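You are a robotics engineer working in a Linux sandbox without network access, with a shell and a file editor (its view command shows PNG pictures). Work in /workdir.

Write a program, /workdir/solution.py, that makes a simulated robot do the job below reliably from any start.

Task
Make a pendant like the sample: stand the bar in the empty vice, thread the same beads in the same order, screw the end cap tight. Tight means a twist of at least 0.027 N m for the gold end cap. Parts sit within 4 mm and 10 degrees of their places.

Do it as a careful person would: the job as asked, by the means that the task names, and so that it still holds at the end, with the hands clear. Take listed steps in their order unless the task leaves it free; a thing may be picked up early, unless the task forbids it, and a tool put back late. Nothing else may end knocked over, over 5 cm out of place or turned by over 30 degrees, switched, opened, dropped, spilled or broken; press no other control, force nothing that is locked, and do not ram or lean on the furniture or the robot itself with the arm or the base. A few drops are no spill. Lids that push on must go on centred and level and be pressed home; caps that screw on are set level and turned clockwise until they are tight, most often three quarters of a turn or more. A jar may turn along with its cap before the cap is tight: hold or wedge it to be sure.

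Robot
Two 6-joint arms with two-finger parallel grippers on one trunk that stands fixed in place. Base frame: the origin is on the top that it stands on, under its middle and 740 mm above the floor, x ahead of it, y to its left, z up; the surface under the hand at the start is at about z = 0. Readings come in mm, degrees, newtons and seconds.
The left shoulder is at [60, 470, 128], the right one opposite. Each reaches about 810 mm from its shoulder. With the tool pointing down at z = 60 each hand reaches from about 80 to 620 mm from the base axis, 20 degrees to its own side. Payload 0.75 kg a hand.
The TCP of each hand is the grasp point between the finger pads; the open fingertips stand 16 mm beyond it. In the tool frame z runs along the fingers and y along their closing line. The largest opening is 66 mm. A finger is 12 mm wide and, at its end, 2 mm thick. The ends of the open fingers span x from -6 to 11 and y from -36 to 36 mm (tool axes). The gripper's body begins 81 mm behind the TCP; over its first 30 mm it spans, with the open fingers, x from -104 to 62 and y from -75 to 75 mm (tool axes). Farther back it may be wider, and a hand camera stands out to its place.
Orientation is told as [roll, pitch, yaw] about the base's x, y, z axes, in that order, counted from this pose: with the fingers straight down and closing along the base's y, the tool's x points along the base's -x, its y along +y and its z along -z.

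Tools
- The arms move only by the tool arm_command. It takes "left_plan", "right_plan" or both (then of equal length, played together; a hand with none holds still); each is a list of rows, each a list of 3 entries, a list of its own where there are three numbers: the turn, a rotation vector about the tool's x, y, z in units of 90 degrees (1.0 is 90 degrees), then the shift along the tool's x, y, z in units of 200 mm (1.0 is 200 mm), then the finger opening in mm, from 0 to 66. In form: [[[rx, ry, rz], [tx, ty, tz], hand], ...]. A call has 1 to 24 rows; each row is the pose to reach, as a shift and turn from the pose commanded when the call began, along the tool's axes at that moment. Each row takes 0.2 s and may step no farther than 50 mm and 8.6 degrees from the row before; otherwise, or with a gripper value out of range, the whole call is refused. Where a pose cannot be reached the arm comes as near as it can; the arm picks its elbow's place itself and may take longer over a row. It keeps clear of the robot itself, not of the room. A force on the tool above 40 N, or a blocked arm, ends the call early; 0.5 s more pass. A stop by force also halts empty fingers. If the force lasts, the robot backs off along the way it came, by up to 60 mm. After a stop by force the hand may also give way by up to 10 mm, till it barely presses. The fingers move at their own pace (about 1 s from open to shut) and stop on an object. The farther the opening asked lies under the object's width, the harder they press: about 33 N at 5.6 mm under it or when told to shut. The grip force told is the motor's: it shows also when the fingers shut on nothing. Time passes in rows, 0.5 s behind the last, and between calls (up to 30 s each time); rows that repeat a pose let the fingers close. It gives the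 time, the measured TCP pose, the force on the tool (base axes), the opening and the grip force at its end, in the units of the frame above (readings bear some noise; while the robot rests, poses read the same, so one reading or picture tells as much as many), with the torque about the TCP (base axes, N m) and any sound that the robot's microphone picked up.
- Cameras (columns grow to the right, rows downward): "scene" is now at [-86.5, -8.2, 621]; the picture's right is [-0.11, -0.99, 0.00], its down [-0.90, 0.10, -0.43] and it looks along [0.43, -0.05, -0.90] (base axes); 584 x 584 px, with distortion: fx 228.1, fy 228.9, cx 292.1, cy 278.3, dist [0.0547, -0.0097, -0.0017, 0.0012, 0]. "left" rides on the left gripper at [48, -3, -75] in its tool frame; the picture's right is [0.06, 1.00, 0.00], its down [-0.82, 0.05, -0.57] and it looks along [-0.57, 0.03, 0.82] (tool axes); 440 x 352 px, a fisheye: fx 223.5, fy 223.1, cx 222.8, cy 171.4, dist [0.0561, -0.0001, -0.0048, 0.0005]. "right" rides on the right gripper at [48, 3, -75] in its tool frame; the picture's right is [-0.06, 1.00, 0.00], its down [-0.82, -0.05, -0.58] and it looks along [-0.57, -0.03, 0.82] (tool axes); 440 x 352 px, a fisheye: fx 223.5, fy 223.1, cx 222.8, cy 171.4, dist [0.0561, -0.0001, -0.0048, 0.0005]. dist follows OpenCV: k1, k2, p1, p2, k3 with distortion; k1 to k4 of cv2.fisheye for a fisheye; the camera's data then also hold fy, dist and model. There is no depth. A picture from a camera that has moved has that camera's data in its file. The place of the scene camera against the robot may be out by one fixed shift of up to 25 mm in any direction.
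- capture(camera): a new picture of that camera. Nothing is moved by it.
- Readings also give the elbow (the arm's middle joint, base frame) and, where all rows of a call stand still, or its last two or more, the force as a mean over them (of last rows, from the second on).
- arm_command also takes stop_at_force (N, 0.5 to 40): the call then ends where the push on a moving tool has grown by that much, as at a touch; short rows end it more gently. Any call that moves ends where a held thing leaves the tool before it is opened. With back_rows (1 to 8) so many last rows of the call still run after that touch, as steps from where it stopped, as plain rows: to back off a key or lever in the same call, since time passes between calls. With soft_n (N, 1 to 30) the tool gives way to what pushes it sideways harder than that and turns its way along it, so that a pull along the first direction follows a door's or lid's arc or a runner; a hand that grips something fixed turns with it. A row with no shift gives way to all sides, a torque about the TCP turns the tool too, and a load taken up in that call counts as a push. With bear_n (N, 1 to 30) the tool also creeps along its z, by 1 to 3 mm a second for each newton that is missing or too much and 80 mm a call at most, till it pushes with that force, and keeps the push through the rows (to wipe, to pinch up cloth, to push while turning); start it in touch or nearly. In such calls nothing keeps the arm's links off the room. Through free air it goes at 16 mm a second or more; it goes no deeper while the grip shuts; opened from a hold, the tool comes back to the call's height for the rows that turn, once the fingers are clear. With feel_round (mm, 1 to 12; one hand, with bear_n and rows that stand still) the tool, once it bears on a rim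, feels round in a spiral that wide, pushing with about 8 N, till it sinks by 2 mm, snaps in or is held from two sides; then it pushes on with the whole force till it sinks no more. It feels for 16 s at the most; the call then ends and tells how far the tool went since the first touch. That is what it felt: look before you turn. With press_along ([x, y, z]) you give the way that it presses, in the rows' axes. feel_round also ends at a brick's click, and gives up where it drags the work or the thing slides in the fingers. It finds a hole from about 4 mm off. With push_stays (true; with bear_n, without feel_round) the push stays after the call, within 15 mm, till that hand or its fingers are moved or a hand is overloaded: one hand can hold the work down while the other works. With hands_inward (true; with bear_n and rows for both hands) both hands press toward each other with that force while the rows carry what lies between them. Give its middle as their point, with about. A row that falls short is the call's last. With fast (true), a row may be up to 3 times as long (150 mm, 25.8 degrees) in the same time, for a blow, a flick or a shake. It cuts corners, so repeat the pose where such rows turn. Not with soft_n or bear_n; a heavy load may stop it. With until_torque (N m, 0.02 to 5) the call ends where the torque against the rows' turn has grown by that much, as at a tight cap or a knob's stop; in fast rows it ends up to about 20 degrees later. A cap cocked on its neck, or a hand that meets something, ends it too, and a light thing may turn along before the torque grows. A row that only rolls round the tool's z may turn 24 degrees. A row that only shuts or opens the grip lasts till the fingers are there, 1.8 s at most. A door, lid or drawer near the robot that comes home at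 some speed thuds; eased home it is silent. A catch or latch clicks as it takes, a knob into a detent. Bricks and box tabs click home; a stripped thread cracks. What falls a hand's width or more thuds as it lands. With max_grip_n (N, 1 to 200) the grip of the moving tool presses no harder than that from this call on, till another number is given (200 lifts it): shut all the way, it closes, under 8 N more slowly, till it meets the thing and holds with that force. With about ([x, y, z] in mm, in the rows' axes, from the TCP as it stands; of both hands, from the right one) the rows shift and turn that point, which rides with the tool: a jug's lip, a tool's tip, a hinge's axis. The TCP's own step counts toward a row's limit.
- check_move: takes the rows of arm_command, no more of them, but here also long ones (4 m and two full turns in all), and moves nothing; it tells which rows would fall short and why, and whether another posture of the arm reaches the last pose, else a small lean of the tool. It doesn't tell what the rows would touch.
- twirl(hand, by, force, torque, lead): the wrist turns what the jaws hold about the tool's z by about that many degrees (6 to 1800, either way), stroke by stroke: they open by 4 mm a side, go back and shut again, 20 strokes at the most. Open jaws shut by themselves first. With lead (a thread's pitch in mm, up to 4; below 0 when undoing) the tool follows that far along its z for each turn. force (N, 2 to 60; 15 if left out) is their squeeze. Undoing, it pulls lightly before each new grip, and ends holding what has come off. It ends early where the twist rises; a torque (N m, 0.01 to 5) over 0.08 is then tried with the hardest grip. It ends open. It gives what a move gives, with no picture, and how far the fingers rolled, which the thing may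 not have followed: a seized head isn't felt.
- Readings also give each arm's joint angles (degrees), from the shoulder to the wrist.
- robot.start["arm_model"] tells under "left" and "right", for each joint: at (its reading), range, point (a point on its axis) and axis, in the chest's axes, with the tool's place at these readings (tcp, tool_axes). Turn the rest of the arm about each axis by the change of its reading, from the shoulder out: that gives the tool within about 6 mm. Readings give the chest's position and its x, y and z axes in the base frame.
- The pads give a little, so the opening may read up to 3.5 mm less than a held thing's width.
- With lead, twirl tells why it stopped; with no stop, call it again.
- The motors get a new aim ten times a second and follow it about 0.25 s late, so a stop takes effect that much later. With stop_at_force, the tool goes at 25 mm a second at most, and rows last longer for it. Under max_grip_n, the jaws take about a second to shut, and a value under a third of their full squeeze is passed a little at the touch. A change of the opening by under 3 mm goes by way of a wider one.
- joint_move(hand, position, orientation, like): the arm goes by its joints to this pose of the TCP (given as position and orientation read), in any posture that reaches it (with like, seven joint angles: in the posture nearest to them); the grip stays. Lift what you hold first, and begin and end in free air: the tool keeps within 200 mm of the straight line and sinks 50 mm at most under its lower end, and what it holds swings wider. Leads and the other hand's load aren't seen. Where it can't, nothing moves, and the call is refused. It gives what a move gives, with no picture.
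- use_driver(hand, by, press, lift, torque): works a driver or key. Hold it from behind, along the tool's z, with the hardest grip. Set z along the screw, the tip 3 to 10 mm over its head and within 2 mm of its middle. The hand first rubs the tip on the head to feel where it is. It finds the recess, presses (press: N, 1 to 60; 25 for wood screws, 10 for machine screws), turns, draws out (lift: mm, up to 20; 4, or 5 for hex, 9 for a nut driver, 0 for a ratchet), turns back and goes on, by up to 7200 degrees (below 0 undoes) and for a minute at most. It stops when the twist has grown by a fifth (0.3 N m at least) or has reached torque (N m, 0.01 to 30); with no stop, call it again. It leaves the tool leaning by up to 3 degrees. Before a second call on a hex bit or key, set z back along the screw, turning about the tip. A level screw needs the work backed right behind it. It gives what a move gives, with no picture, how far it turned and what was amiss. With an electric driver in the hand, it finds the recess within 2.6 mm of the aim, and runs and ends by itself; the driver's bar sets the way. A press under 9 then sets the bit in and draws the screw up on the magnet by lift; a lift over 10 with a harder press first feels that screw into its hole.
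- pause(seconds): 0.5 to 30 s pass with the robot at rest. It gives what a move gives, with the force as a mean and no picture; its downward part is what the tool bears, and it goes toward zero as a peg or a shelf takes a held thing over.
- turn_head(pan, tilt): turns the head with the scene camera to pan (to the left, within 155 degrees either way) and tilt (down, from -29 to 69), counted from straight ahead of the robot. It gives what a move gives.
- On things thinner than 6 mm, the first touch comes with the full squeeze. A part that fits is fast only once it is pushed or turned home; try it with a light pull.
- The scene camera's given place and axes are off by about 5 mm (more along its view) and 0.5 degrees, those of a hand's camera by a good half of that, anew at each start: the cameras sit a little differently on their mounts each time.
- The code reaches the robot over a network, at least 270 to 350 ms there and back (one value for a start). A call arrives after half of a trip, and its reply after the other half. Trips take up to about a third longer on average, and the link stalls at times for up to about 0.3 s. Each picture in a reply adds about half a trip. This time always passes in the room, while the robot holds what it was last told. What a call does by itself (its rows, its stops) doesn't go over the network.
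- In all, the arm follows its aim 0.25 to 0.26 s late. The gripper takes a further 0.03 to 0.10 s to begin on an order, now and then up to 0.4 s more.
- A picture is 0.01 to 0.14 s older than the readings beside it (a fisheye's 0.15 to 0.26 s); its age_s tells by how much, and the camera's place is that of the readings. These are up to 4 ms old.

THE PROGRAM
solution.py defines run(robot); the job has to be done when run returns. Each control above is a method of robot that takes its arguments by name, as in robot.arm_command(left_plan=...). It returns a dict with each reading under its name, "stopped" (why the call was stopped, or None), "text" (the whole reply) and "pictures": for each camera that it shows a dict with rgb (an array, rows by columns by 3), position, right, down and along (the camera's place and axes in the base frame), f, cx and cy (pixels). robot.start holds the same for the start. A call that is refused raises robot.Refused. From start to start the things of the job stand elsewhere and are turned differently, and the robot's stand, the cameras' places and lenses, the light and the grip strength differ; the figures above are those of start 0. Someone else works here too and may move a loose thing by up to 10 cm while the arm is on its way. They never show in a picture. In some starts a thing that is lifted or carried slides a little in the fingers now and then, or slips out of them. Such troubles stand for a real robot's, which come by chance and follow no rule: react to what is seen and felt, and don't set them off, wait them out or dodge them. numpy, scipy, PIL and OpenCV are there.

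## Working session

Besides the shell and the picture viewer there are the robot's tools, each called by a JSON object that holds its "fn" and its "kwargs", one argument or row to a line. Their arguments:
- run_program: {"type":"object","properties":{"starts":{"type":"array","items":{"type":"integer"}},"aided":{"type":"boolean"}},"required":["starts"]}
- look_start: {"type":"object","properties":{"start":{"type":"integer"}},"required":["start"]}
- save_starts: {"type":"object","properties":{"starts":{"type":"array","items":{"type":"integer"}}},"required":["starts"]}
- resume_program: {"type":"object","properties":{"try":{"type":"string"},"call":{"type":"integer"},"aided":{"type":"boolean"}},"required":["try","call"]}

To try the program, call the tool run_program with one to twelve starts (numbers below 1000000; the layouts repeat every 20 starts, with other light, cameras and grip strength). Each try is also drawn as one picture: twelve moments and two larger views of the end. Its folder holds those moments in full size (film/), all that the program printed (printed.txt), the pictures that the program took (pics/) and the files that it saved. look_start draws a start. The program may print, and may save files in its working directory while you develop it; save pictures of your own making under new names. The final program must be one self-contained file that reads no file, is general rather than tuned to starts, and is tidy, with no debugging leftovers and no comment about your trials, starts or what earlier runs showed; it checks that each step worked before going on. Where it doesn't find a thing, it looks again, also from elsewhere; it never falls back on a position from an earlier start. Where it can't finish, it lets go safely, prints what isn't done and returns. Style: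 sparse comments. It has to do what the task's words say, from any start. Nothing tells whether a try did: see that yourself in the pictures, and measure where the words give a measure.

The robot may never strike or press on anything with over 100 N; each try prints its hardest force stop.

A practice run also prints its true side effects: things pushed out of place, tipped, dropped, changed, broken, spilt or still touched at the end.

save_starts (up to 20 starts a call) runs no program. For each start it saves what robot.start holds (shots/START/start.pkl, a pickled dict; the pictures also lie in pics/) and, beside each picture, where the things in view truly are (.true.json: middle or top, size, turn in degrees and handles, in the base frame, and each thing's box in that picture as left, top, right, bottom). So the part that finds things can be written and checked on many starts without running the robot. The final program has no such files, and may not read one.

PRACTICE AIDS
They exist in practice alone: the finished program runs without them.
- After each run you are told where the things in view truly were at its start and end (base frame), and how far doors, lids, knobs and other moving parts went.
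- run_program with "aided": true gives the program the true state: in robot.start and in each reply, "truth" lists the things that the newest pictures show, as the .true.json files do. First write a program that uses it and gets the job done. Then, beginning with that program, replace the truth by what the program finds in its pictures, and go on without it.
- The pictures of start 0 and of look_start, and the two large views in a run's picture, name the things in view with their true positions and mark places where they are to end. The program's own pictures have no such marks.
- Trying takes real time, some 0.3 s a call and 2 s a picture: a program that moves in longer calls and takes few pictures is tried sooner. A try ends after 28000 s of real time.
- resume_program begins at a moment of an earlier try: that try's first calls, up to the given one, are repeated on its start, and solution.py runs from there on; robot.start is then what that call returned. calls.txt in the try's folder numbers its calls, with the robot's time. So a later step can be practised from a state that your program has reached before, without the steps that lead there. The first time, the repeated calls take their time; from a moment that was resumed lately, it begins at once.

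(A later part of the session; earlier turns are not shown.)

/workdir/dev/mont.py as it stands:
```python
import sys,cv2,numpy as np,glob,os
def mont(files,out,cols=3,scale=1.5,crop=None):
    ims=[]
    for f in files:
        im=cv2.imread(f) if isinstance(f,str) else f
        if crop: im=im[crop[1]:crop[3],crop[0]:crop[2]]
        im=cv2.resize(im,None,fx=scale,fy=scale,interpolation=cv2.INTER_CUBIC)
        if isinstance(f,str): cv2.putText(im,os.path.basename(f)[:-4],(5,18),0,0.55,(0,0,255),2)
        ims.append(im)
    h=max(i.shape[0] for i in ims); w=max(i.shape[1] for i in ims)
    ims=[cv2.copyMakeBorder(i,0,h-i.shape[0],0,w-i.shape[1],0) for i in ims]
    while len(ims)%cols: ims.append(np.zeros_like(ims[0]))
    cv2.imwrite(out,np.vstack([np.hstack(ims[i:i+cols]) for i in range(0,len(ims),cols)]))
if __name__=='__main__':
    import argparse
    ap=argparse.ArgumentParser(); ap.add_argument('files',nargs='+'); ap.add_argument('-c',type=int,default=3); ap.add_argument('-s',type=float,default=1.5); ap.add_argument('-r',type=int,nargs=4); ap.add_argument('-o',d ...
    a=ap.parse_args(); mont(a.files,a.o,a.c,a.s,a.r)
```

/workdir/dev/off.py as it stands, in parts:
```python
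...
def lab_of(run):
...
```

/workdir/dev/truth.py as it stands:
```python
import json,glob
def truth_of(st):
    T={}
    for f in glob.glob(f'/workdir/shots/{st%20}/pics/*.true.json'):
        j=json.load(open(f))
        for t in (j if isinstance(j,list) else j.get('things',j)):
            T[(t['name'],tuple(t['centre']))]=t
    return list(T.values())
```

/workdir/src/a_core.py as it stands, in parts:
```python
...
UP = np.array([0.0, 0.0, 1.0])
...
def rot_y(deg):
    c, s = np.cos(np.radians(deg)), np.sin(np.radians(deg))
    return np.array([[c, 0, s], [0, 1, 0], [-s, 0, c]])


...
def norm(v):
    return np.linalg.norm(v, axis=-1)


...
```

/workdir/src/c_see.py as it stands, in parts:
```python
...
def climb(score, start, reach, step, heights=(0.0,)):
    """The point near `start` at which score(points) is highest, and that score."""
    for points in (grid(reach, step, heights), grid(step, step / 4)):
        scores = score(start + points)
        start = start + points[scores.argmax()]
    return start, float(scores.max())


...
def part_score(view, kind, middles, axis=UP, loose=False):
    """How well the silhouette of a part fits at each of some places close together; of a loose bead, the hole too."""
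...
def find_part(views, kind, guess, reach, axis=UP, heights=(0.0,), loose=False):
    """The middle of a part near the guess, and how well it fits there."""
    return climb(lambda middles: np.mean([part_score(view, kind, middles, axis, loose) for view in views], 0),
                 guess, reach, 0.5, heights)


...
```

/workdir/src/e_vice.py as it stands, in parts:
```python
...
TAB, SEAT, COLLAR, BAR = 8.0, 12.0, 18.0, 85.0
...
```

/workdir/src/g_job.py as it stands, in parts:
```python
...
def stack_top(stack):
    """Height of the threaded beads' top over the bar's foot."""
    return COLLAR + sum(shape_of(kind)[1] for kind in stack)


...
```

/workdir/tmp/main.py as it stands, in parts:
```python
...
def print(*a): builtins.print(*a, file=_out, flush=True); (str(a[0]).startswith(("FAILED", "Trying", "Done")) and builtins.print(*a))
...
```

```bash
cd /workdir; cat > tmp/sw.py <<'E'
import sys; sys.path.insert(0,'/workdir/dev')
from off import *
rows=[]
for f in sorted(glob.glob('/workdir/runs/03[89]_*/log.pkl')+glob.glob('/workdir/runs/04*/log.pkl')):
    run=f.split('/')[-2]
    arms,views,conv=lab_of(run)
    D=pickle.load(open(f,'rb'))
    loads=[n for n in D['notes'] or [] if n['what']=='load']
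    for k,v in enumerate(views):
        if 'off_rod' in v.tag:
            n=[n for n in loads if n['pic']<=k][-1]
            p,R=v.tool; kind=n['kind']
            T=[(t,(conv(t['centre'])-p)@R) for t in v.truth if t['name'].startswith(kind)]
            t,l=min(T,key=lambda a:norm(a[1]-[2,0,12])) if T else ({'tilt':None},np.zeros(3))
            def fit(swivel):
                axis = rot_y(swivel) @ n['axes'][:, 2]
                def score(points): return part_score(v,kind,p+points@R.T,R@axis,loose=True)-0.1*points[:,1]**2
                return climb(score,n['point']*[1,0,1],4,0.4)
            F={s:fit(s) for s in (0,15,-15,30,-30)}
            best=max((s for s in F if s),key=lambda s:F[s][1])
            vt=[t for t in v.truth if t['name']=='bead vice']
            off=[norm((p+R@F[s][0]-conv(vt[0]['centre']))[:2]) if vt else -1 for s in (0,best)]
            rows.append((round(F[best][1]-F[0][1],2),run,k,kind,best,round(F[0][1],2),t['tilt'],l.round(1),F[0][0].round(1),np.round(off,1)))
rows.sort(key=lambda r:-r[0])
for r in rows[:16]: print(*r)
print(len(rows))
E
python tmp/sw.py; grep -E "off_rod|askew|beside" runs/038_start7[78]/out.txt | cut -c1-150
```

```text
0.7 038_start77 125 silver 15 0.8 12 [ 2.8  0.6 10.5] [ 1.8  0.4 14.4] [1.7 2.8]
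0.33 038_start78 80 blue 15 0.73 8 [ 2.8 -1.2 12.1] [ 3.3  0.5 12.5] [1.  1.2]
0.3 040_start156 123 silver 30 1.1 0 [ 2.  -0.  13.3] [ 2.1  0.1 15.3] [2.1 2.6]
0.27 039_start82 99 blue 15 0.79 0 [ 2.8  0.5 12.3] [ 3.5  0.4 11.7] [1.5 1. ]
0.26 040_start156 112 silver 30 0.93 1 [ 2.6 -0.3 11.6] [ 1.9  0.  14. ] [1.4 2.2]
0.21 039_start97 115 blue 15 0.69 0 [ 2.  -0.5 10.7] [ 1.5  0.4 14.5] [1.4 1.6]
0.19 038_start77 112 blue 15 0.94 1 [ 6.8 -0.5 15.8] [ 6.   0.  16.5] [1.  0.9]
0.18 038_start77 101 orange 15 0.53 0 [ 3.5  0.6 12.6] [ 3.5  0.  12. ] [0.6 1. ]
0.14 039_start79 81 purple 15 0.82 0 [ 2.   0.3 12.1] [ 2.7  0.2 12. ] [0.7 1.5]
0.14 040_start116 35 silver 15 0.14 1 [ 2.9 -0.6 13.5] [ 4.   0.6 13.1] [0.9 1. ]
0.13 039_start82 110 blue 15 0.93 0 [ 3.5 -0.8 10.9] [ 3.5 -0.1 11.6] [0.7 1. ]
0.12 038_start75 34 silver 15 -0.0 0 [ 1.7 -0.1 13.9] [ 2.5  0.5 13.2] [1.5 1.1]
0.12 039_start97 49 teal 15 0.43 0 [ 0.2 -0.4 10.7] [-0.2  0.6 12.3] [1.6 1.4]
0.1 038_start72 36 silver -30 -0.08 1 [ 1.9 -0.  13.1] [ 4.3 -1.5 12.4] [2.7 4.8]
0.1 040_start136 37 silver 15 0.01 1 [ 6.7 -0.8 13.1] [ 7.4  0.4 13.2] [0.4 0.4]
0.09 038_start96 39 silver 15 -0.03 1 [ 3.7  0.2 14.2] [ 3.3  0.4 14.1] [0.5 0.2]
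90
runs/038_start77/out.txt:  off_rod 37 6.5 [ 0.8  0.  11. ]
runs/038_start77/out.txt:Trying again: the silver bead is beside the rod
runs/038_start77/out.txt:  off_rod 48 0.4 [ 3.2  0.2 13.3]
runs/038_start77/out.txt:  off_rod 61 1.3 [ 2.2  0.1 13.8]
runs/038_start77/out.txt:Trying again: the purple part sits askew in the fingers
runs/038_start77/out.txt:  off_rod 91 0.5 [ 2.9  0.3 12.9]
runs/038_start77/out.txt:  off_rod 102 0.8 [ 3.5  0.  12. ]
runs/038_start77/out.txt:  off_rod 113 0.3 [ 6.   0.  16.5]
runs/038_start77/out.txt:Trying again: the silver part sits askew in the fingers
runs/038_start77/out.txt:  off_rod 137 0.6 [ 1.2  0.4 16.2]
runs/038_start78/out.txt:  off_rod 35 1.2 [ 3.7  0.6 13.8]
runs/038_start78/out.txt:  off_rod 46 0.5 [ 2.5  0.3 12. ]
runs/038_start78/out.txt:  off_rod 57 1.4 [ 3.7  0.2 11.1]
runs/038_start78/out.txt:  off_rod 68 1.3 [ 2.5  0.4 11.5]
runs/038_start78/out.txt:Trying again: the blue part sits askew in the fingers
runs/038_start78/out.txt:  off_rod 95 0.4 [ 2.7  0.9 14.5]
runs/038_start78/out.txt:  off_rod 108 0.9 [ 4.3  0.5 12.2]
```

```bash
cd /workdir; cat > tmp/cc.py <<'E'
import sys; sys.path.insert(0,'/workdir/dev')
from off import *
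ims=[]
for f in sorted(glob.glob('/workdir/runs/03[5-9]_*/log.pkl')+glob.glob('/workdir/runs/04*/log.pkl')):
    run=f.split('/')[-2]
    arms,views,conv=lab_of(run)
    D=pickle.load(open(f,'rb'))
    ks=[k for k,v in enumerate(views) if 'caught' in v.tag][::2]
    for k in ks:
        n=[n for n in D['notes'] if n['what']=='load' and n['pic']<=k][-1]; r=[n for n in D['notes'] if n['what']=='rod' and n['pic']<=k][-1]
        foot=r['vice'][:3]-UP*SEAT; out=[]
        for v in views[k:k+2]:
            cap=v.tool[0]+v.tool[1]@n['point']
            st=r['stack'][:-1]; h=stack_top(st)-5.5
            guess=foot+(cap-foot)*(h+2)/(cap-foot)[2]
            m,fit=find_part([v],'blue',guess,7)
            d=(foot+(m-foot)*(cap-foot)[2]/(m-foot)[2]-cap)@v.tool[1]
            out.append(f'{d[:2].round(1)} {fit:.1f}')
        t=[t for t in v.truth if t['name'].startswith('gold')]
        nxt=views[k+2].tag
        print(run,k,'caught' if 'screw' in nxt else '  no  ',*out,(round(t[0]['centre'][2]-r['vice'][2]),t[0]['tilt']) if t else '')
E
python tmp/cc.py
```

```text
035_start62 104   no   [2.9 0.7] 1.3 [ 2.8 -5.2] 1.3 (82, 2)
035_start62 109 caught [-7.5  0.6] 0.9 [-1.1 -0.1] 0.9 (78, 1)
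035_start71 101 caught [-1.7 -0.8] 1.1 [-1.6 -0.3] 1.1 (81, 0)
035_start74 146   no   [6.7 2.5] 0.9 [-0.1 -1.9] 1.0 (81, 1)
035_start74 151 caught [-1.6  0.4] 1.0 [-0.2  0.7] 1.0 (79, 1)
038_start72 111 caught [-0.1  0.5] 1.0 [-6.3  0.1] 1.1 (81, 2)
038_start75 104   no   [-0.3  1.3] 1.2 [-1.5 -4.3] 1.2 (85, 1)
038_start75 109 caught [-2.5 -0.9] 1.3 [-1.5  0.2] 1.3 (79, 0)
038_start77 149 caught [-8.3  0.1] 0.8 [-9.   1.1] 0.9 (79, 2)
038_start78 118 caught [-6.9  0.7] 0.7 [ 0.1 -0.1] 0.8 (80, 1)
038_start94 120 caught [-1.2 -1.5] 1.1 [-1.  0.] 1.2 (79, 2)
038_start96 112 caught [-0.9 -0.1] 1.1 [-0.6  0.6] 1.2 (81, 1)
039_start79 127 caught [-1.6 -0.4] 0.9 [-1.8  1. ] 0.9 (80, 1)
039_start82 134 caught [-1.3 -0.8] 0.9 [-4.4 -0.1] 1.0 (79, 0)
039_start84 121 caught [-0.4 -0.4] 0.8 [0.4 0.6] 0.7 (78, 1)
039_start97 141   no   [2.4 2.6] 0.9 [ 2.5 -2.7] 1.0 (82, 1)
039_start97 146   no   [3.6 0.6] 1.2 [ 2.8 -4.7] 1.0 (82, 1)
039_start97 151 caught [-6.2 -0.4] 0.8 [-1.  0.] 0.9 (79, 1)
040_start116 111 caught [ 7.7 -0.5] 0.9 [ 7.4 -0.6] 0.9 (80, 2)
040_start136 126 caught [5.7 6.5] 0.9 [7.7 0.3] 1.4 (75, 12)
040_start136 161   no   [8.6 2.5] 0.9 [ 0.8 -2.8] 0.6 (82, 2)
040_start136 166   no   [3.6 4.8] 1.0 [ 3.3 -0.5] 0.9 (82, 0)
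040_start136 171 caught [-0.5  0.1] 0.9 [-0.6  0.4] 0.9 (81, 2)
040_start156 147   no   [2. 3.] 1.0 [ 2.3 -2.4] 1.2 (84, 0)
040_start156 152 caught [ 4. -0.] 0.7 [-1.4 -0.8] 1.0 (82, 1)
040_start98 110 caught [-0.   0.6] 0.8 [-7.  1.] 0.9 (81, 1)
```

```bash
cd /workdir; ls; wc -l src/*.py; cat dev/ed.py; cat dev/mk.sh
```

```text
__pycache__
dev
out.txt
pics
runs
shots
solution.py
src
start0
tmp
   205 src/a_core.py
   277 src/b_arm.py
   241 src/c_see.py
   310 src/d_survey.py
   203 src/e_vice.py
   105 src/f_plan.py
   920 src/g_job.py
  2261 total
def rep(path, old, new):
    s=open(path).read(); assert s.count(old)==1,(path,old,s.count(old)); open(path,'w').write(s.replace(old,new))
def between(path,a,b,new):
    s=open(path).read(); i=s.index(a); j=s.index(b,i) if b else len(s); open(path,'w').write(s[:i]+new+s[j:])
A,B,C,D,E,F,G=['/workdir/src/'+n+'.py' for n in 'a_core b_arm c_see d_survey e_vice f_plan g_job'.split()]
M='/workdir/tmp/main.py'
#!/bin/bash
cd /workdir; cat src/*.py dev/exp.py tmp/main.py > solution.py
```

```bash
cd /workdir; cat src/g_job.py
```

```text
# ---------------------------------------------------------------- the job

PART_OPENING, BAR_OPENING = 28.0, 20.0
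# How far above its foot the pads pinch the bar.
PIN, PINCH = 32.0, np.array([3.0, 0.0, 9.0])
# The tab goes in by one corner first: how far along the slot, at what tilt, and the places tried across it.
HOOK, HOOK_TILT = 4.5, 16.0
ACROSS = (0, 0.6, -0.6, 0, 1.2, -1.2, 0.3, -0.3, 1.8, -1.8, 0.9, -0.9, 2.4, -2.4, 0, 1.5, -1.5, 3, -3, 0.6, -0.6)
# Where the rod's tip is in the tool frame for the pictures that find it.
ROD_SIGHTS = np.array([[30.0, 22, -10], [26, 0, -2], [30, -22, -10]])
# How far the tip reaches into the rim of a hole that it misses.
RESTING = 0.6
# The twist that counts as tight (N m), the length of the cap's thread, and the steps in which its end is sought.
TIGHT, THREAD = 0.027, 1440.0
STRIDE, CREEP = 8.0, 0.5
CAP_GRIP, FULL_GRIP = 25.0, 200.0


def stack_top(stack):
    """Height of the threaded beads' top over the bar's foot."""
    return COLLAR + sum(shape_of(kind)[1] for kind in stack)


class Knack:
    """A belief about the offset from what is seen at which a hole really meets the rod."""

    OFFSETS = grid(2.8, 0.2)[:, :2].reshape(29, 29, 2)

    def __init__(self):
        self.belief = np.exp(-norm(self.OFFSETS) ** 2 / 0.8)

    def loosen(self):
        self.belief = ndimage.gaussian_filter(self.belief / self.belief.sum(), (2.5, 1.5)) + 2e-5

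    def best(self):
        chances = ndimage.gaussian_filter(self.belief, 2.5) * (norm(self.OFFSETS) < 2.7)
        return self.OFFSETS.reshape(-1, 2)[chances.argmax()]

    def learn(self, offset, went_in):
        chance = 0.02 + 0.7 * np.exp(-(norm(self.OFFSETS - offset) / 1.1) ** 3)
        self.belief *= chance if went_in else 1 - chance


class Grasp:
    """A way to take a part: the tool's yaw and lean, how far the pads are set forward of its middle, their opening."""

    def __init__(self, arm, part, yaw, lean, shift, opening):
        self.arm, self.part, self.yaw, self.lean, self.shift, self.opening = arm, part, yaw, lean, shift, opening

    def pose(self):
        """The tool's pose, the fingertips just clear of what the part rests on."""
        part = self.part
        local = np.array([0.5 if part.kind == "gold" and part.stands() else 2.5, 0, TIP_Z - shape_of(part.kind)[1] / 2 + 2])
        pose = pose_with(local, part.middle + self.shift * flat_dir(self.yaw), tool_axes(self.yaw, self.lean))
        return over(pose, part.middle[2] - resting_height(part.kind, part.axis) + 2)

    def bite(self):
        """How deep the part's middle lies within the outline of the pads."""
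        p, R = self.pose()
        return -beyond_pads((self.part.middle - p) @ R)

    def axes(self):
        """The part's axes, z being what is to point up when it is set down."""
        ahead = flat_dir(self.yaw)
        rights_it = abs(self.part.axis @ ahead) > 0.5 and abs(self.lean) > 20
        top = -np.sign(self.lean) * ahead if rights_it else UP
        return np.c_[np.cross(np.cross(UP, ahead), top), np.cross(UP, ahead), top]

    def fit_to_thread(self):
        return self.part.stands() and not self.lean and not self.shift

    def resembles(self, other):
        turned = max(abs(wrap(self.yaw - other.yaw)), abs(self.lean - other.lean))
        return norm(self.part.middle - other.part.middle) < 10 and turned < 25


class Load:
    """What a hand holds: a point of it and its axes, in the tool frame."""

    def __init__(self, arm, kind, point, axes, tool):
        p, R = tool
        self.arm, self.kind, self.point, self.axes = arm, kind, R.T @ (point - p), R.T @ axes
        self.point[1] = 0

    def pose(self, point, axes, local=np.zeros(3)):
        """The tool's pose that brings the point `local` of the load to `point`, its axes to `axes`."""
        return pose_with(self.point + self.axes @ local, point, axes @ self.axes.T)

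    def where(self, local=np.zeros(3)):
        return self.arm.point(self.point + self.axes @ local)

    def held(self):
        return (0.7 < self.arm.width < 5) if self.kind == "bar" else (5 < self.arm.width < 2 * shape_of(self.kind)[0] + 2)

    def check(self):
        if not self.held():
            raise Mishap(f"the {self.kind} part is not in the fingers")


class Bar(Load):
    """The bar in the hand, on its way into a vice. Its point is its foot; the tab faces the camera.

    Places are those of the tab's leading corner: along the slot, across it towards the camera, and the depth.
    """

    def __init__(self, arm, site, tool):
        axes = rot_z(site.holder[3])
        axes = axes if axes[:, 1] @ tool[1][:, 0] > 0 else axes @ rot_z(180)
        super().__init__(arm, "bar", site.holder[:3] - UP * SEAT, axes, tool)
        self.site, self.turn, self.lead = site, 0, 1

    @property
    def slot(self):
        return rot_z(self.site.vice[3] + self.turn)

    @property
    def corner(self):
        return self.point + self.axes[:, 0] * self.lead * TAB

    def target(self, along, across, depth):
        return self.site.vice[:3] + self.slot @ [self.lead * along, across, -depth]

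    def reached(self):
        return (self.arm.point(self.corner) - self.site.vice[:3]) @ self.slot * [self.lead, 1, -1]

    def hooked(self, along, across, depth, tilt=HOOK_TILT, rock=0.0):
        axes = self.slot @ rot_y(self.lead * tilt) @ from_rotvec([rock, 0, 0])
        return pose_with(self.corner, self.target(along, across, depth), axes @ self.axes.T)

    def choose_way(self, points):
        """Choose the side from which to face the slot, and the leading corner. Returns the cost."""
        options = []
        for self.turn in (0, 180):
            for self.lead in (1, -1):
                poses = self.hooked(HOOK, -8, -14), self.hooked(TAB, 0, SEAT, -3)
                options.append((awkwardness(self.arm, poses, BAR_OPENING, points), self.turn, self.lead))
        cost, self.turn, self.lead = min(options)
        return cost

    def see(self, views):
        """Follow the bar's shift, swivel and twist between the pads. How far it sticks out is left to the touch."""
        def improve(shifts, swivels, twists):
            feet = self.point + shifts
            axes = (Rotation.from_euler("y", swivels[:, None], degrees=True).as_matrix() @ self.axes
                    @ Rotation.from_euler("z", twists[:, None], degrees=True).as_matrix())
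            ups = axes[..., 2]
            pinch = feet[:, 0] + ups[:, 0] * (PINCH[2] - feet[:, 2]) / ups[:, 2] - PINCH[0]
            fit = -0.02 * ((pinch / 3.5) ** 4 + feet[:, 1] ** 2 + (swivels / 12) ** 2 + (twists / 10) ** 2)
            for view in views:
                p, R = view.tool
                fit += tab_score(view, p + feet @ R.T, R @ axes) / len(views)
                if not twists.any():
                    fit += end_score(view, p + feet @ R.T, ups @ R.T) / len(views)
            self.point, self.axes = feet[fit.argmax()], axes[fit.argmax()]
            return fit.max()

        level = np.array([np.cross(self.axes[:, 2], [0, 1, 0]), [0, 1, 0]])
        for reach, step in ((12, 0.45), (1.5, 0.15)):
            moves = grid((reach, 0.8), step, np.linspace(-1, 1, 17) * (5 + 2 * reach))
            fit = improve(moves[:, :2] @ level, np.degrees(moves[:, 0] / PIN), moves[:, 2])
            moves = grid((0, 2 * reach), 0.5)
            improve(0 * moves, moves[:, 1], moves[:, 2])
        return fit

    def settle(self):
        """The corner rests on the vice: shift the bar along the line of sight till that is so."""
        sight = unit((self.point - self.arm.cam_pos) * [1, 0, 1])
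        self.point = self.point + sight * self.reached()[2] / (self.arm.pose[1][2] @ sight)

    def slide(self, view):
        """How far the rod's end shows the bar to have slid up between the pads."""
        p, R = view.tool
        moves = grid((4, 0.8), (2, 0.4), np.arange(-4, 14, 0.5))
        fit = end_score(view, p + (self.point + moves @ self.axes[:, [1, 0, 2]].T) @ R.T, R @ self.axes[:, 2])
        return moves[(fit + 0.4 * np.exp(-moves[:, 2] ** 2 / 8)).argmax(), 2]

    def peck(self, across, deepest):
        """Set the corner down lightly. Returns its depth."""
        arm, target = self.arm, self.target(HOOK, across, 0)
        arm.move(*self.hooked(HOOK, across, -8), step=3)
        arm.steer(target, self.corner, 0.3)
        arm.swing(self.corner, target[2] + 3.5)
        arm.steer(target, self.corner, 0.3)
        arm.touch(self.corner, target[2], target[2] - deepest)
        return self.reached()[2]

    def lift(self):
        depth = self.reached()[2]
        if depth > 5:
            self.arm.move(*raised(self.arm.pose, depth - 2), step=2)
        for height in (8, 11, 14):
            if self.reached()[2] > -5:
                self.arm.swing(self.corner, self.site.vice[2] + height)

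    def push_home(self):
        """Slide the hooked corner to the slot's end, right the bar and push it down, rocking it if it jams.

        True if it is seated.
        """
        def glide(start, end, steps):
            self.arm.follow([self.hooked(*place) for place in np.linspace(start, end, steps + 1)[1:]])

        along, across, depth = *self.reached()[:2], 5.0
        glide((along, across, depth, HOOK_TILT), (TAB + 1, across, depth, HOOK_TILT), 5)
        over = np.clip(self.reached()[0] - TAB, 0, 1.5) + 1
        place = np.array([TAB + over, across, depth, -1, 0])
        glide((TAB + over - 0.5, across, depth, HOOK_TILT, 0), place, 10)
        while place[2] < SEAT + 1 and place[2] - self.reached()[2] < 5.5:
            glide(place, place + [0, 0, 2.8, 0, 0], 2)
            place[2] += 2.8
        for rock in (4, -4, -4, 4):
            if SEAT / 2 < self.reached()[2] < SEAT - 1.5:
                glide(place, place + [0, 0, 0, 0, rock], 3)
                place[4] += rock
        return self.reached()[2] - max(0, self.slide(self.arm.look())) > SEAT - 4


class Job:
    def __init__(self, robot):
        self.robot = robot
        self.arms = [Arm(robot, side) for side in ("left", "right")]
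        self.site = Site(self.arms)
        self.busy = None
        self.order, self.stack, self.done = [], [], False
        self.stations = {}
        self.knacks = {arm: Knack() for arm in self.arms}
        self.lost_at, self.tried = [], []
        self.load = None
        self.in_doubt = False
        self.turned = 0.0

    # getting about

    def go(self, arm, pose, opening=None, beside=(), hanging=0.0, hold=2):
        """Take the hand to a pose, the other hand out of the way."""
        if self.busy not in (None, arm):
            self.park(self.busy)
        self.busy = arm
        wide = max(arm.width, opening or 0)
        arm.follow(route(arm, pose, wide, obstacles(self.site, *beside), hanging), opening, hold=hold)

    def park(self, arm):
        self.go(arm, mirrored(arm, *PARK), hold=0)
        arm.regain_aim()
        self.busy = None

    def release(self, opening):
        self.load = None
        self.busy.grip(opening)

    def nearer_arm(self, point):
        return min(self.arms, key=lambda arm: norm(arm.shoulder - point[:3]))

    def look_at(self, arm, point, local, opening=None, yaws=YAWS, lean=0.0, beside=(), hanging=0.0):
        """A picture with `point` at the tool's point `local`; where there is no room, from higher up or another side."""
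        points, options = obstacles(self.site, *beside), []
        for extra, turns, leans in ((0, yaws, [lean]), (100, YAWS, (-20, 0, 20))):
            for yaw, slant, height in product(turns, leans, (0, 20, 45, 80, 120)):
                pose = arm.within_reach(*raised(pose_with(local, point, tool_axes(yaw, slant)), height))
                options.append((awkwardness(arm, [pose], opening or arm.width, points, 12.0) + height / 2 + extra, pose))
            if min(cost for cost, _ in options) < 120:
                break
        self.go(arm, cheapest(options, "look there"), opening, beside, hanging)
        return arm.look()

    # the sample

    def read_sample(self):
        """The sample's beads from its vice up, once two views from different sides agree on them."""
        site, arm, orders = self.site, self.nearer_arm(self.site.sample), []
        for _ in range(3):
            yaws = YAWS
            for _ in range(4):
                view = self.look_at(arm, site.sample + UP * 86, np.array([-42.0, 0, 8]), OPEN, yaws, lean=25)
                yaws = [yaw for yaw in yaws if abs(wrap(yaw - yaw_of(arm.pose[1]))) > 40]
                if centre_on_sample(view, site.sample):
                    orders.append(read_order(stack_colours(view, site.sample + UP * (COLLAR - SEAT))))
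                    if orders[-1] in orders[:-1]:
                        return orders[-1]
            views = self.look_about(arm, site.sample)
            site.sample = place_sample(views, find_sample(*mosaic(views)))
        raise Trouble("the sample is not to be found")

    # the vice

    def see_vice(self, arm, hanging=0.0, yaws=YAWS):
        """Bring the vice's place up to date from above it."""
        site = self.site
        for _ in range(3):
            height = BAR + 20 if site.bar_in_vice else 70 + hanging
            view = self.look_at(arm, site.vice[:3], np.array([30.0, 0, height]), yaws=yaws, hanging=hanging)
            if self.refit_vice([view], (5, 2.5, 1.2)):
                return view
            self.seek_vice()
        raise Trouble("the vice is not to be found")

    def refit_vice(self, views, reaches):
        tilt = 2.0 if self.site.vice_tilted() else 0.05
        vice, share = fit_edges(views, vice_edges, self.site.vice, np.array([5, 5, 0.3, 5, tilt, tilt]), reaches)
        if share > 0.5:
            self.site.vice = vice
        return share > 0.5

    def seek_vice(self):
        site = self.site
        views = self.look_about(self.busy, site.vice[:3])
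        site.vice = place_vice(views, site.board, find_vice(*mosaic(views), site.sample))[0]

    def look_about(self, arm, point):
        """Pictures from high above of all within a hand's length of the point."""
        views = []
        for turn in (0, 120, 240, 60):
            target = at_height(point + 45 * flat_dir(turn), BOARD_Z)
            yaws = heading(point - arm.shoulder) + np.array([0, 45, -45, 90, -90]) + 30 * (turn - 120) / 120
            views.append(self.look_at(arm, target, np.array([30.0, 0, 190]), yaws=yaws))
        return views

    def flat_place(self, foot):
        """A place close by where the vice can stand flat on the table, with room about it."""
        site = self.site
        places = at_height(foot, 0) + grid(44, 2)
        shift = norm((places - foot)[:, :2])
        points = obstacles(site, "vice", "bar")[::3]
        room, headroom = (norm(places[:, None, :2] - p[:, :2]).min(1) for p in (points, points[points[:, 2] > 130]))
        free = (site.board.beyond(places) > VICE_RADIUS + 5) & (room > VICE_RADIUS + 2) & (shift < 43)
        cost = shift + 1.5 * np.maximum(VICE_RADIUS + 20 - room, 0) + 4 * np.maximum(110 - headroom, 0)
< truncated lines 329-579 >
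...ot)) + 5, norm(spot[:2] - site.vice[:2]) - 30)
            if room > 20 and any(worker.can_reach(*pose_with(TIPS, spot, tool_axes(heading(spot - worker.shoulder))), 35)
                                 for worker in self.stations or self.arms):
                for turn in range(-135, 136, 45):
                    pose = over(pose_with(load.point, spot, tool_axes(heading(spot - arm.shoulder) + turn, lean)), floor)
                    options.append((awkwardness(arm, [pose], PART_OPENING, points) + max(0, 45 - room), (pose, floor)))
        pose, floor = cheapest(options, f"set the {load.kind} part down")
        self.go(arm, raised(pose, 15), hold=0)
        load.check()
        arm.move(*pose, step=3)
        self.release(PART_OPENING)
        site.parts.insert(0, Part(load.kind, at_height(load.where(), floor + resting_height(load.kind, UP)), 100.0))
        arm.move(*raised(arm.pose, 20), step=5, hold=0)

    def seek_parts(self, kind):
        """Look for a part of this kind: about where one was last, then all over the table."""
        site = self.site
        for place in self.lost_at[::-1][:2] + [None]:
            if place is None:
                views = self.look_all_over()
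            else:
                views = self.look_about(self.nearer_arm(place), place)
            for view in views:
                view.spots = small_things(view)
            for part in site.gather_spots(views):
                if part.strength > 6 * len(views) ** 0.7 + 10:
                    site.parts = [old for old in site.parts if norm(old.middle - part.middle) > 9] + [part]
            if any(part.kind == kind for part in site.parts):
                return
        raise Trouble(f"no {kind} part is to be found")

    def look_all_over(self):
        views = []
        for arm in self.arms:
            for pose in SURVEY:
                self.go(arm, mirrored(arm, *pose), OPEN)
                views.append(arm.look())
        return views

    def fetch(self, kind):
        """Get a part of this kind, upright, into a hand that reaches the rod."""
        site = self.site
        for _ in range(10):
            if not any(part.kind == kind for part in site.parts):
                self.seek_parts(kind)
            part = next(part for part in site.parts if part.kind == kind)
            grasp, axis = self.plan_grasp(part), part.axis
            there = self.examine(grasp)
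            as_planned = (axis @ part.axis if kind == "gold" else abs(axis @ part.axis)) > 0.92
            if there and not as_planned:
                continue
            site.parts.remove(part)
            self.tried.append(grasp)
            if not (there and self.pick(grasp)):
                self.release(PART_OPENING)
                self.lost_at.append(part.middle)
            elif grasp.arm in self.stations and grasp.fit_to_thread():
                return self.load
            else:
                self.set_down(self.load)
        raise Trouble(f"the {kind} part cannot be picked up")

    def see_load(self, load, views):
        """Bring the held part's place in the fingers up to date, and see that it has not swivelled."""
        def fit(swivel):
            axis = rot_y(swivel) @ load.axes[:, 2]

            def score(points):
                return np.mean([part_score(view, load.kind, view.tool[0] + points @ view.tool[1].T, view.tool[1] @ axis,
                                           loose=True) for view in views], axis=0) - 0.1 * points[:, 1] ** 2

            point, sureness = climb(score, load.point * [1, 0, 1], 4, 0.4)
            return sureness - 0.25 * bool(swivel), swivel, point

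        _, swivel, load.point = max(map(fit, (0, 15, -15, 30, -30)))
        if swivel:
            load.axes = rot_y(swivel) @ load.axes
            raise Mishap(f"the {load.kind} part sits askew in the fingers")

    def enter(self, load):
        """Get the rod's tip into the hole of the held part, by light pecks, looking anew before each.

        A miss tells where not to aim and, by the height at which it comes, how deep the part sits in the fingers.
        """
        arm = load.arm
        self.visit_vice(arm)
        R = self.stations[arm][1]
        axes, level = R @ load.axes, rot_z(yaw_of(R))
        foot = -UP * shape_of(load.kind)[1] / 2
        knack = self.knacks[arm]
        knack.loosen()
        for _ in range(16):
            views = self.rod_views(arm)
            load.check()
            self.see_load(load, views)
            tip = self.find_tip(views)[0]
            hole, target = load.point + load.axes @ foot, tip + level[:, :2] @ knack.best()
            arm.move(*load.pose(target + UP * 14, axes, foot), step=7, hold=0)
            arm.move(*load.pose(target + UP * 7, axes, foot), step=3)
            arm.steer(target, hole, 0.35)
            arm.swing(hole, tip[2] + 3)
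            arm.steer(target, hole, 0.35)
            arm.ease_down(hole, tip[2] + 1.5)
            offset = (level.T @ (arm.point(hole) - tip))[:2]
            arm.ease_down(hole, tip[2] - 4.5)
            depth = tip[2] - arm.point(hole)[2]
            went_in = self.cap_has_caught(load) if load.kind == "gold" else depth > 4.5
            knack.learn(offset, went_in)
            if went_in:
                return axes
            if abs(depth - RESTING) > 1.5:
                load.point[2] -= np.clip(depth - RESTING, -4, 4)
            arm.swing(hole, tip[2] + 10)
        raise Mishap(f"the {load.kind} part does not go onto the rod")

    def thread(self, kind):
        if not (self.in_doubt and self.is_threaded(kind)):
            self.in_doubt = True
            load = self.fetch(kind)
            arm, axes = load.arm, self.enter(load)
            seat = self.rod_foot() + UP * (stack_top(self.stack) + shape_of(kind)[1] / 2)
            arm.move(*load.pose(seat + UP * 2, axes), step=4)
            if self.off_rod(load) > 4:
                raise Mishap(f"the {kind} bead is beside the rod")
            self.release(PART_OPENING)
            self.rise(arm)
            if not self.is_threaded(kind):
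                raise Mishap(f"the {kind} bead is not on the rod")
        self.stack.append(kind)
        self.in_doubt = False

    def off_rod(self, load):
        """How far the held part is seen to be from the vice's axis."""
        views = [load.arm.look()]
        self.see_load(load, views)
        self.refit_vice(views, (3, 1.5, 1.2))
        return norm((load.where() - self.site.vice[:3])[:2])

    def rise(self, arm):
        """Straight up, till the fingertips are well over the rod."""
        arm.move(*raised(arm.pose, max(5.0, self.rod_foot()[2] + BAR + 22 - arm.point(TIPS)[2])), step=8)
        arm.regain_aim()

    def is_threaded(self, kind):
        arm = self.worker()
        self.visit_vice(arm)
        views = self.rod_views(arm)
        bead, fit = self.top_bead(views, self.stack + [kind])
        return fit > 0.35 and has_colour(views, bead)

    # the cap

    def cap_has_caught(self, load):
        """Lift the cap a little and sway it: if it has caught the thread, the beads go with it."""
        arm, pressed = load.arm, load.where()
        for height in (4.5, 6.5, 8.5):
            if load.where()[2] < pressed[2] + 2:
                arm.swing(load.point, pressed[2] + height)
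        middle, (ahead, aside) = load.where(), rot_z(yaw_of(arm.pose[1])).T[:2]
        views, places = [], []
        for side in (-1, 1):
            arm.steer(middle + side * 2.5 * aside, load.point)
            views.append(arm.look())
            places.append(load.where())
        arm.steer(middle, load.point)
        turns = np.radians(np.arange(-80, 81, 10))[:, None]
        girth = DRUM[0] * (np.cos(turns) * ahead + np.sin(turns) * aside)
        patch = np.concatenate([middle + girth - UP * below for below in np.arange(20, 45.0)])
        if share_followed(views, patch, places[1] - places[0]) < 0.33:
            return False
        arm.swing(load.point, pressed[2])
        return True

    def roll_range(self, arm):
        """The least and greatest reading of the last joint between which the hand can turn freely here."""
        points, ends = obstacles(self.site, "bar", "vice"), []
        for way in (-10, 10):
            q = arm.q.copy()
            while abs(q[5] + way) < ROLL_LIMIT - 10 and hand_gap(
                    arm.true_pose(q + np.eye(6)[5] * way), PART_OPENING, points) > 8:
                q[5] += way
            ends.append(q[5])
        return ends

    def vice_heading(self, view):
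        """The heading of the vice, which a cap at the end of its thread takes along."""
        fits = [fit_edges([view], vice_edges, self.site.vice - np.eye(6)[3] * turn, np.array([3, 3, 0.3, 6, 0.05, 0.05]),
                          (3, 1.5, 1.2)) for turn in (0, 8, 16)]
        vice, share = max(fits, key=lambda fit: fit[1])
        if share < 0.4:
            raise Mishap("the vice is not under the cap")
        self.site.vice = vice
        return vice[3]

    def grip_cap(self, arm, roll):
        """Take a new hold of the cap, with the last joint at `roll`, and bring the pendant upright."""
        upright = self.rod_foot() + UP * (stack_top(self.stack) + CAP[1] / 2 + 1)
        local = np.array([1.0, 0, TIP_Z - CAP[1] / 2 + 2])
        self.release(PART_OPENING)
        arm.roll(roll - arm.q[5])
        arm.regain_aim()
        arm.move(*pose_with(local, upright, tool_axes(yaw_of(arm.pose[1]))), step=3)
        arm.swing(local, upright[2])
        view = arm.look()
        cap, fit = find_cap(view, upright)
        if fit < 0.4:
            raise Mishap("the cap is not on the rod")
        self.vice_heading(view)
        ahead, upright = flat_dir(yaw_of(arm.pose[1])), at_height(self.site.vice, upright[2])
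        arm.steer(upright + ahead * (ahead @ (cap - upright)), local)
        arm.grip(0, max_grip_n=CAP_GRIP)
        if arm.width < CAP[0]:
            raise Mishap("the fingers have missed the cap")
        arm.steer(upright, local * [0, 0, 1])

    def turn_cap(self, arm, high):
        """One stroke, in short strides near the thread's end. True if it stops because the vice comes along."""
        start = self.site.vice[3]
        while arm.q[5] < high - STRIDE:
            before = arm.q[5]
            arm.roll(np.clip(THREAD - 100 - self.turned, STRIDE, high - before))
            self.turned += arm.q[5] - before
            if start - self.vice_heading(arm.look()) > 5:
                return True
        return False

    def tighten(self, arm):
        """Press the vice down so that it resists more, creep on and let go. Returns the twist over that of the idle hand."""
        roll = arm.q[5]
        arm.swing(TIPS, arm.point(TIPS)[2] - min(4, 8 * arm.give(TIPS)))
        twist = np.mean([arm.roll(CREEP) for _ in range(20)][4:])
        self.vice_heading(arm.look())
        self.release(PART_OPENING)
        arm.roll(roll - 4 - arm.q[5])
        return twist - np.mean([arm.roll(CREEP) for _ in range(28)][8:])

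    def screw(self, arm):
        """Turn the cap till it is tight. Returns its twist."""
        low, high = self.roll_range(arm)
        while self.turned < 2 * THREAD:
            self.grip_cap(arm, low)
            came_along = self.turn_cap(arm, high - 10)
            if came_along or self.turned > THREAD + 60:
                twist = self.tighten(arm)
                if twist > (TIGHT if came_along else 2 * TIGHT):
                    return twist
        raise Trouble("the cap does not come tight")

    def close(self):
        if not (self.in_doubt and self.is_threaded("gold")):
            self.in_doubt, self.turned = True, 0.0
            self.enter(self.fetch("gold"))
        twist = self.screw(self.busy)
        self.rise(self.busy)
        if not self.is_threaded("gold"):
            raise Mishap("the cap is not on the rod")
        return twist

    # the whole job

    def stand_bar(self):
        if not self.site.bar_in_vice:
            self.level_vice()
            self.set_bar(self.load or self.take_bar())
        self.plan_stations()
        for _ in range(3):
            if self.find_tip(self.rod_views(self.worker()))[1] > 0.27:
                return
            self.visit_vice(self.worker())
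        raise Trouble("the bar does not stand in the vice")

    def get_clear(self):
        """Raise the hand; it is opened first unless it still has its load."""
        arm = self.busy
        if not (self.load and self.load.held()):
            self.lost_at.append(arm.point(TIPS))
            self.release(np.clip(arm.width + 14, PART_OPENING, OPEN))
        self.rise(arm)

    def recover(self):
        self.get_clear()
        if self.load and self.load.kind != "bar":
            self.set_down(self.load)
        if self.site.bar_in_vice and self.site.vice_tilted():
            self.level_vice()
            self.plan_stations()

    def persist(self, step, *arguments):
        """Do a step, and set about it anew after a mishap."""
        for attempt in range(8):
            try:
                if attempt:
                    self.recover()
                return step(*arguments)
            except Mishap as mishap:
                print("Trying again:", mishap)
        raise Trouble("too much has gone wrong")

    def survey(self):
        for arm in self.arms:
            arm.regain_aim()
        for rise, turn in ((0, 0), (30, -25)):
            self.site.look_round([(place + UP * rise, yaw + turn, lean) for place, yaw, lean in SURVEY])
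            if self.site.survey():
                self.busy = self.arms[1]
                return
        raise Trouble("too few beads are in sight")

    def run(self):
        self.survey()
        self.order = self.persist(self.read_sample)
        print("The sample, from the vice up:", ", ".join(self.order))
        self.persist(self.stand_bar)
        for kind in self.order:
            self.persist(self.thread, kind)
        twist = self.persist(self.close)
        print(f"Done: the cap took a twist of {twist:.3f} N m.")
        self.done = True
        self.park(self.busy)

    def give_up(self, reason):
        """Say what is left to do, put down what is held and take the hand away."""
        beads = " ".join(self.order[len(self.stack):]) if self.order else "all"
        left = ["stand the bar in the vice"] * (not self.site.bar_in_vice)
        left += [f"thread the beads ({beads})"] * bool(beads) + ["screw the cap tight"] * (not self.done)
        print(f"Stopped: {reason}. Not done: {'; '.join(left) or 'park the hand'}.")
        try:
            if self.busy:
                self.get_clear()
                if self.load:
                    self.set_down(self.load)
                self.park(self.busy)
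        except (Trouble, self.robot.Refused) as trouble:
            print(f"The hand is not parked: {trouble}.")


def run(robot):
    job = Job(robot)
    try:
        job.run()
    except (Trouble, robot.Refused) as trouble:
        job.give_up(trouble)
```

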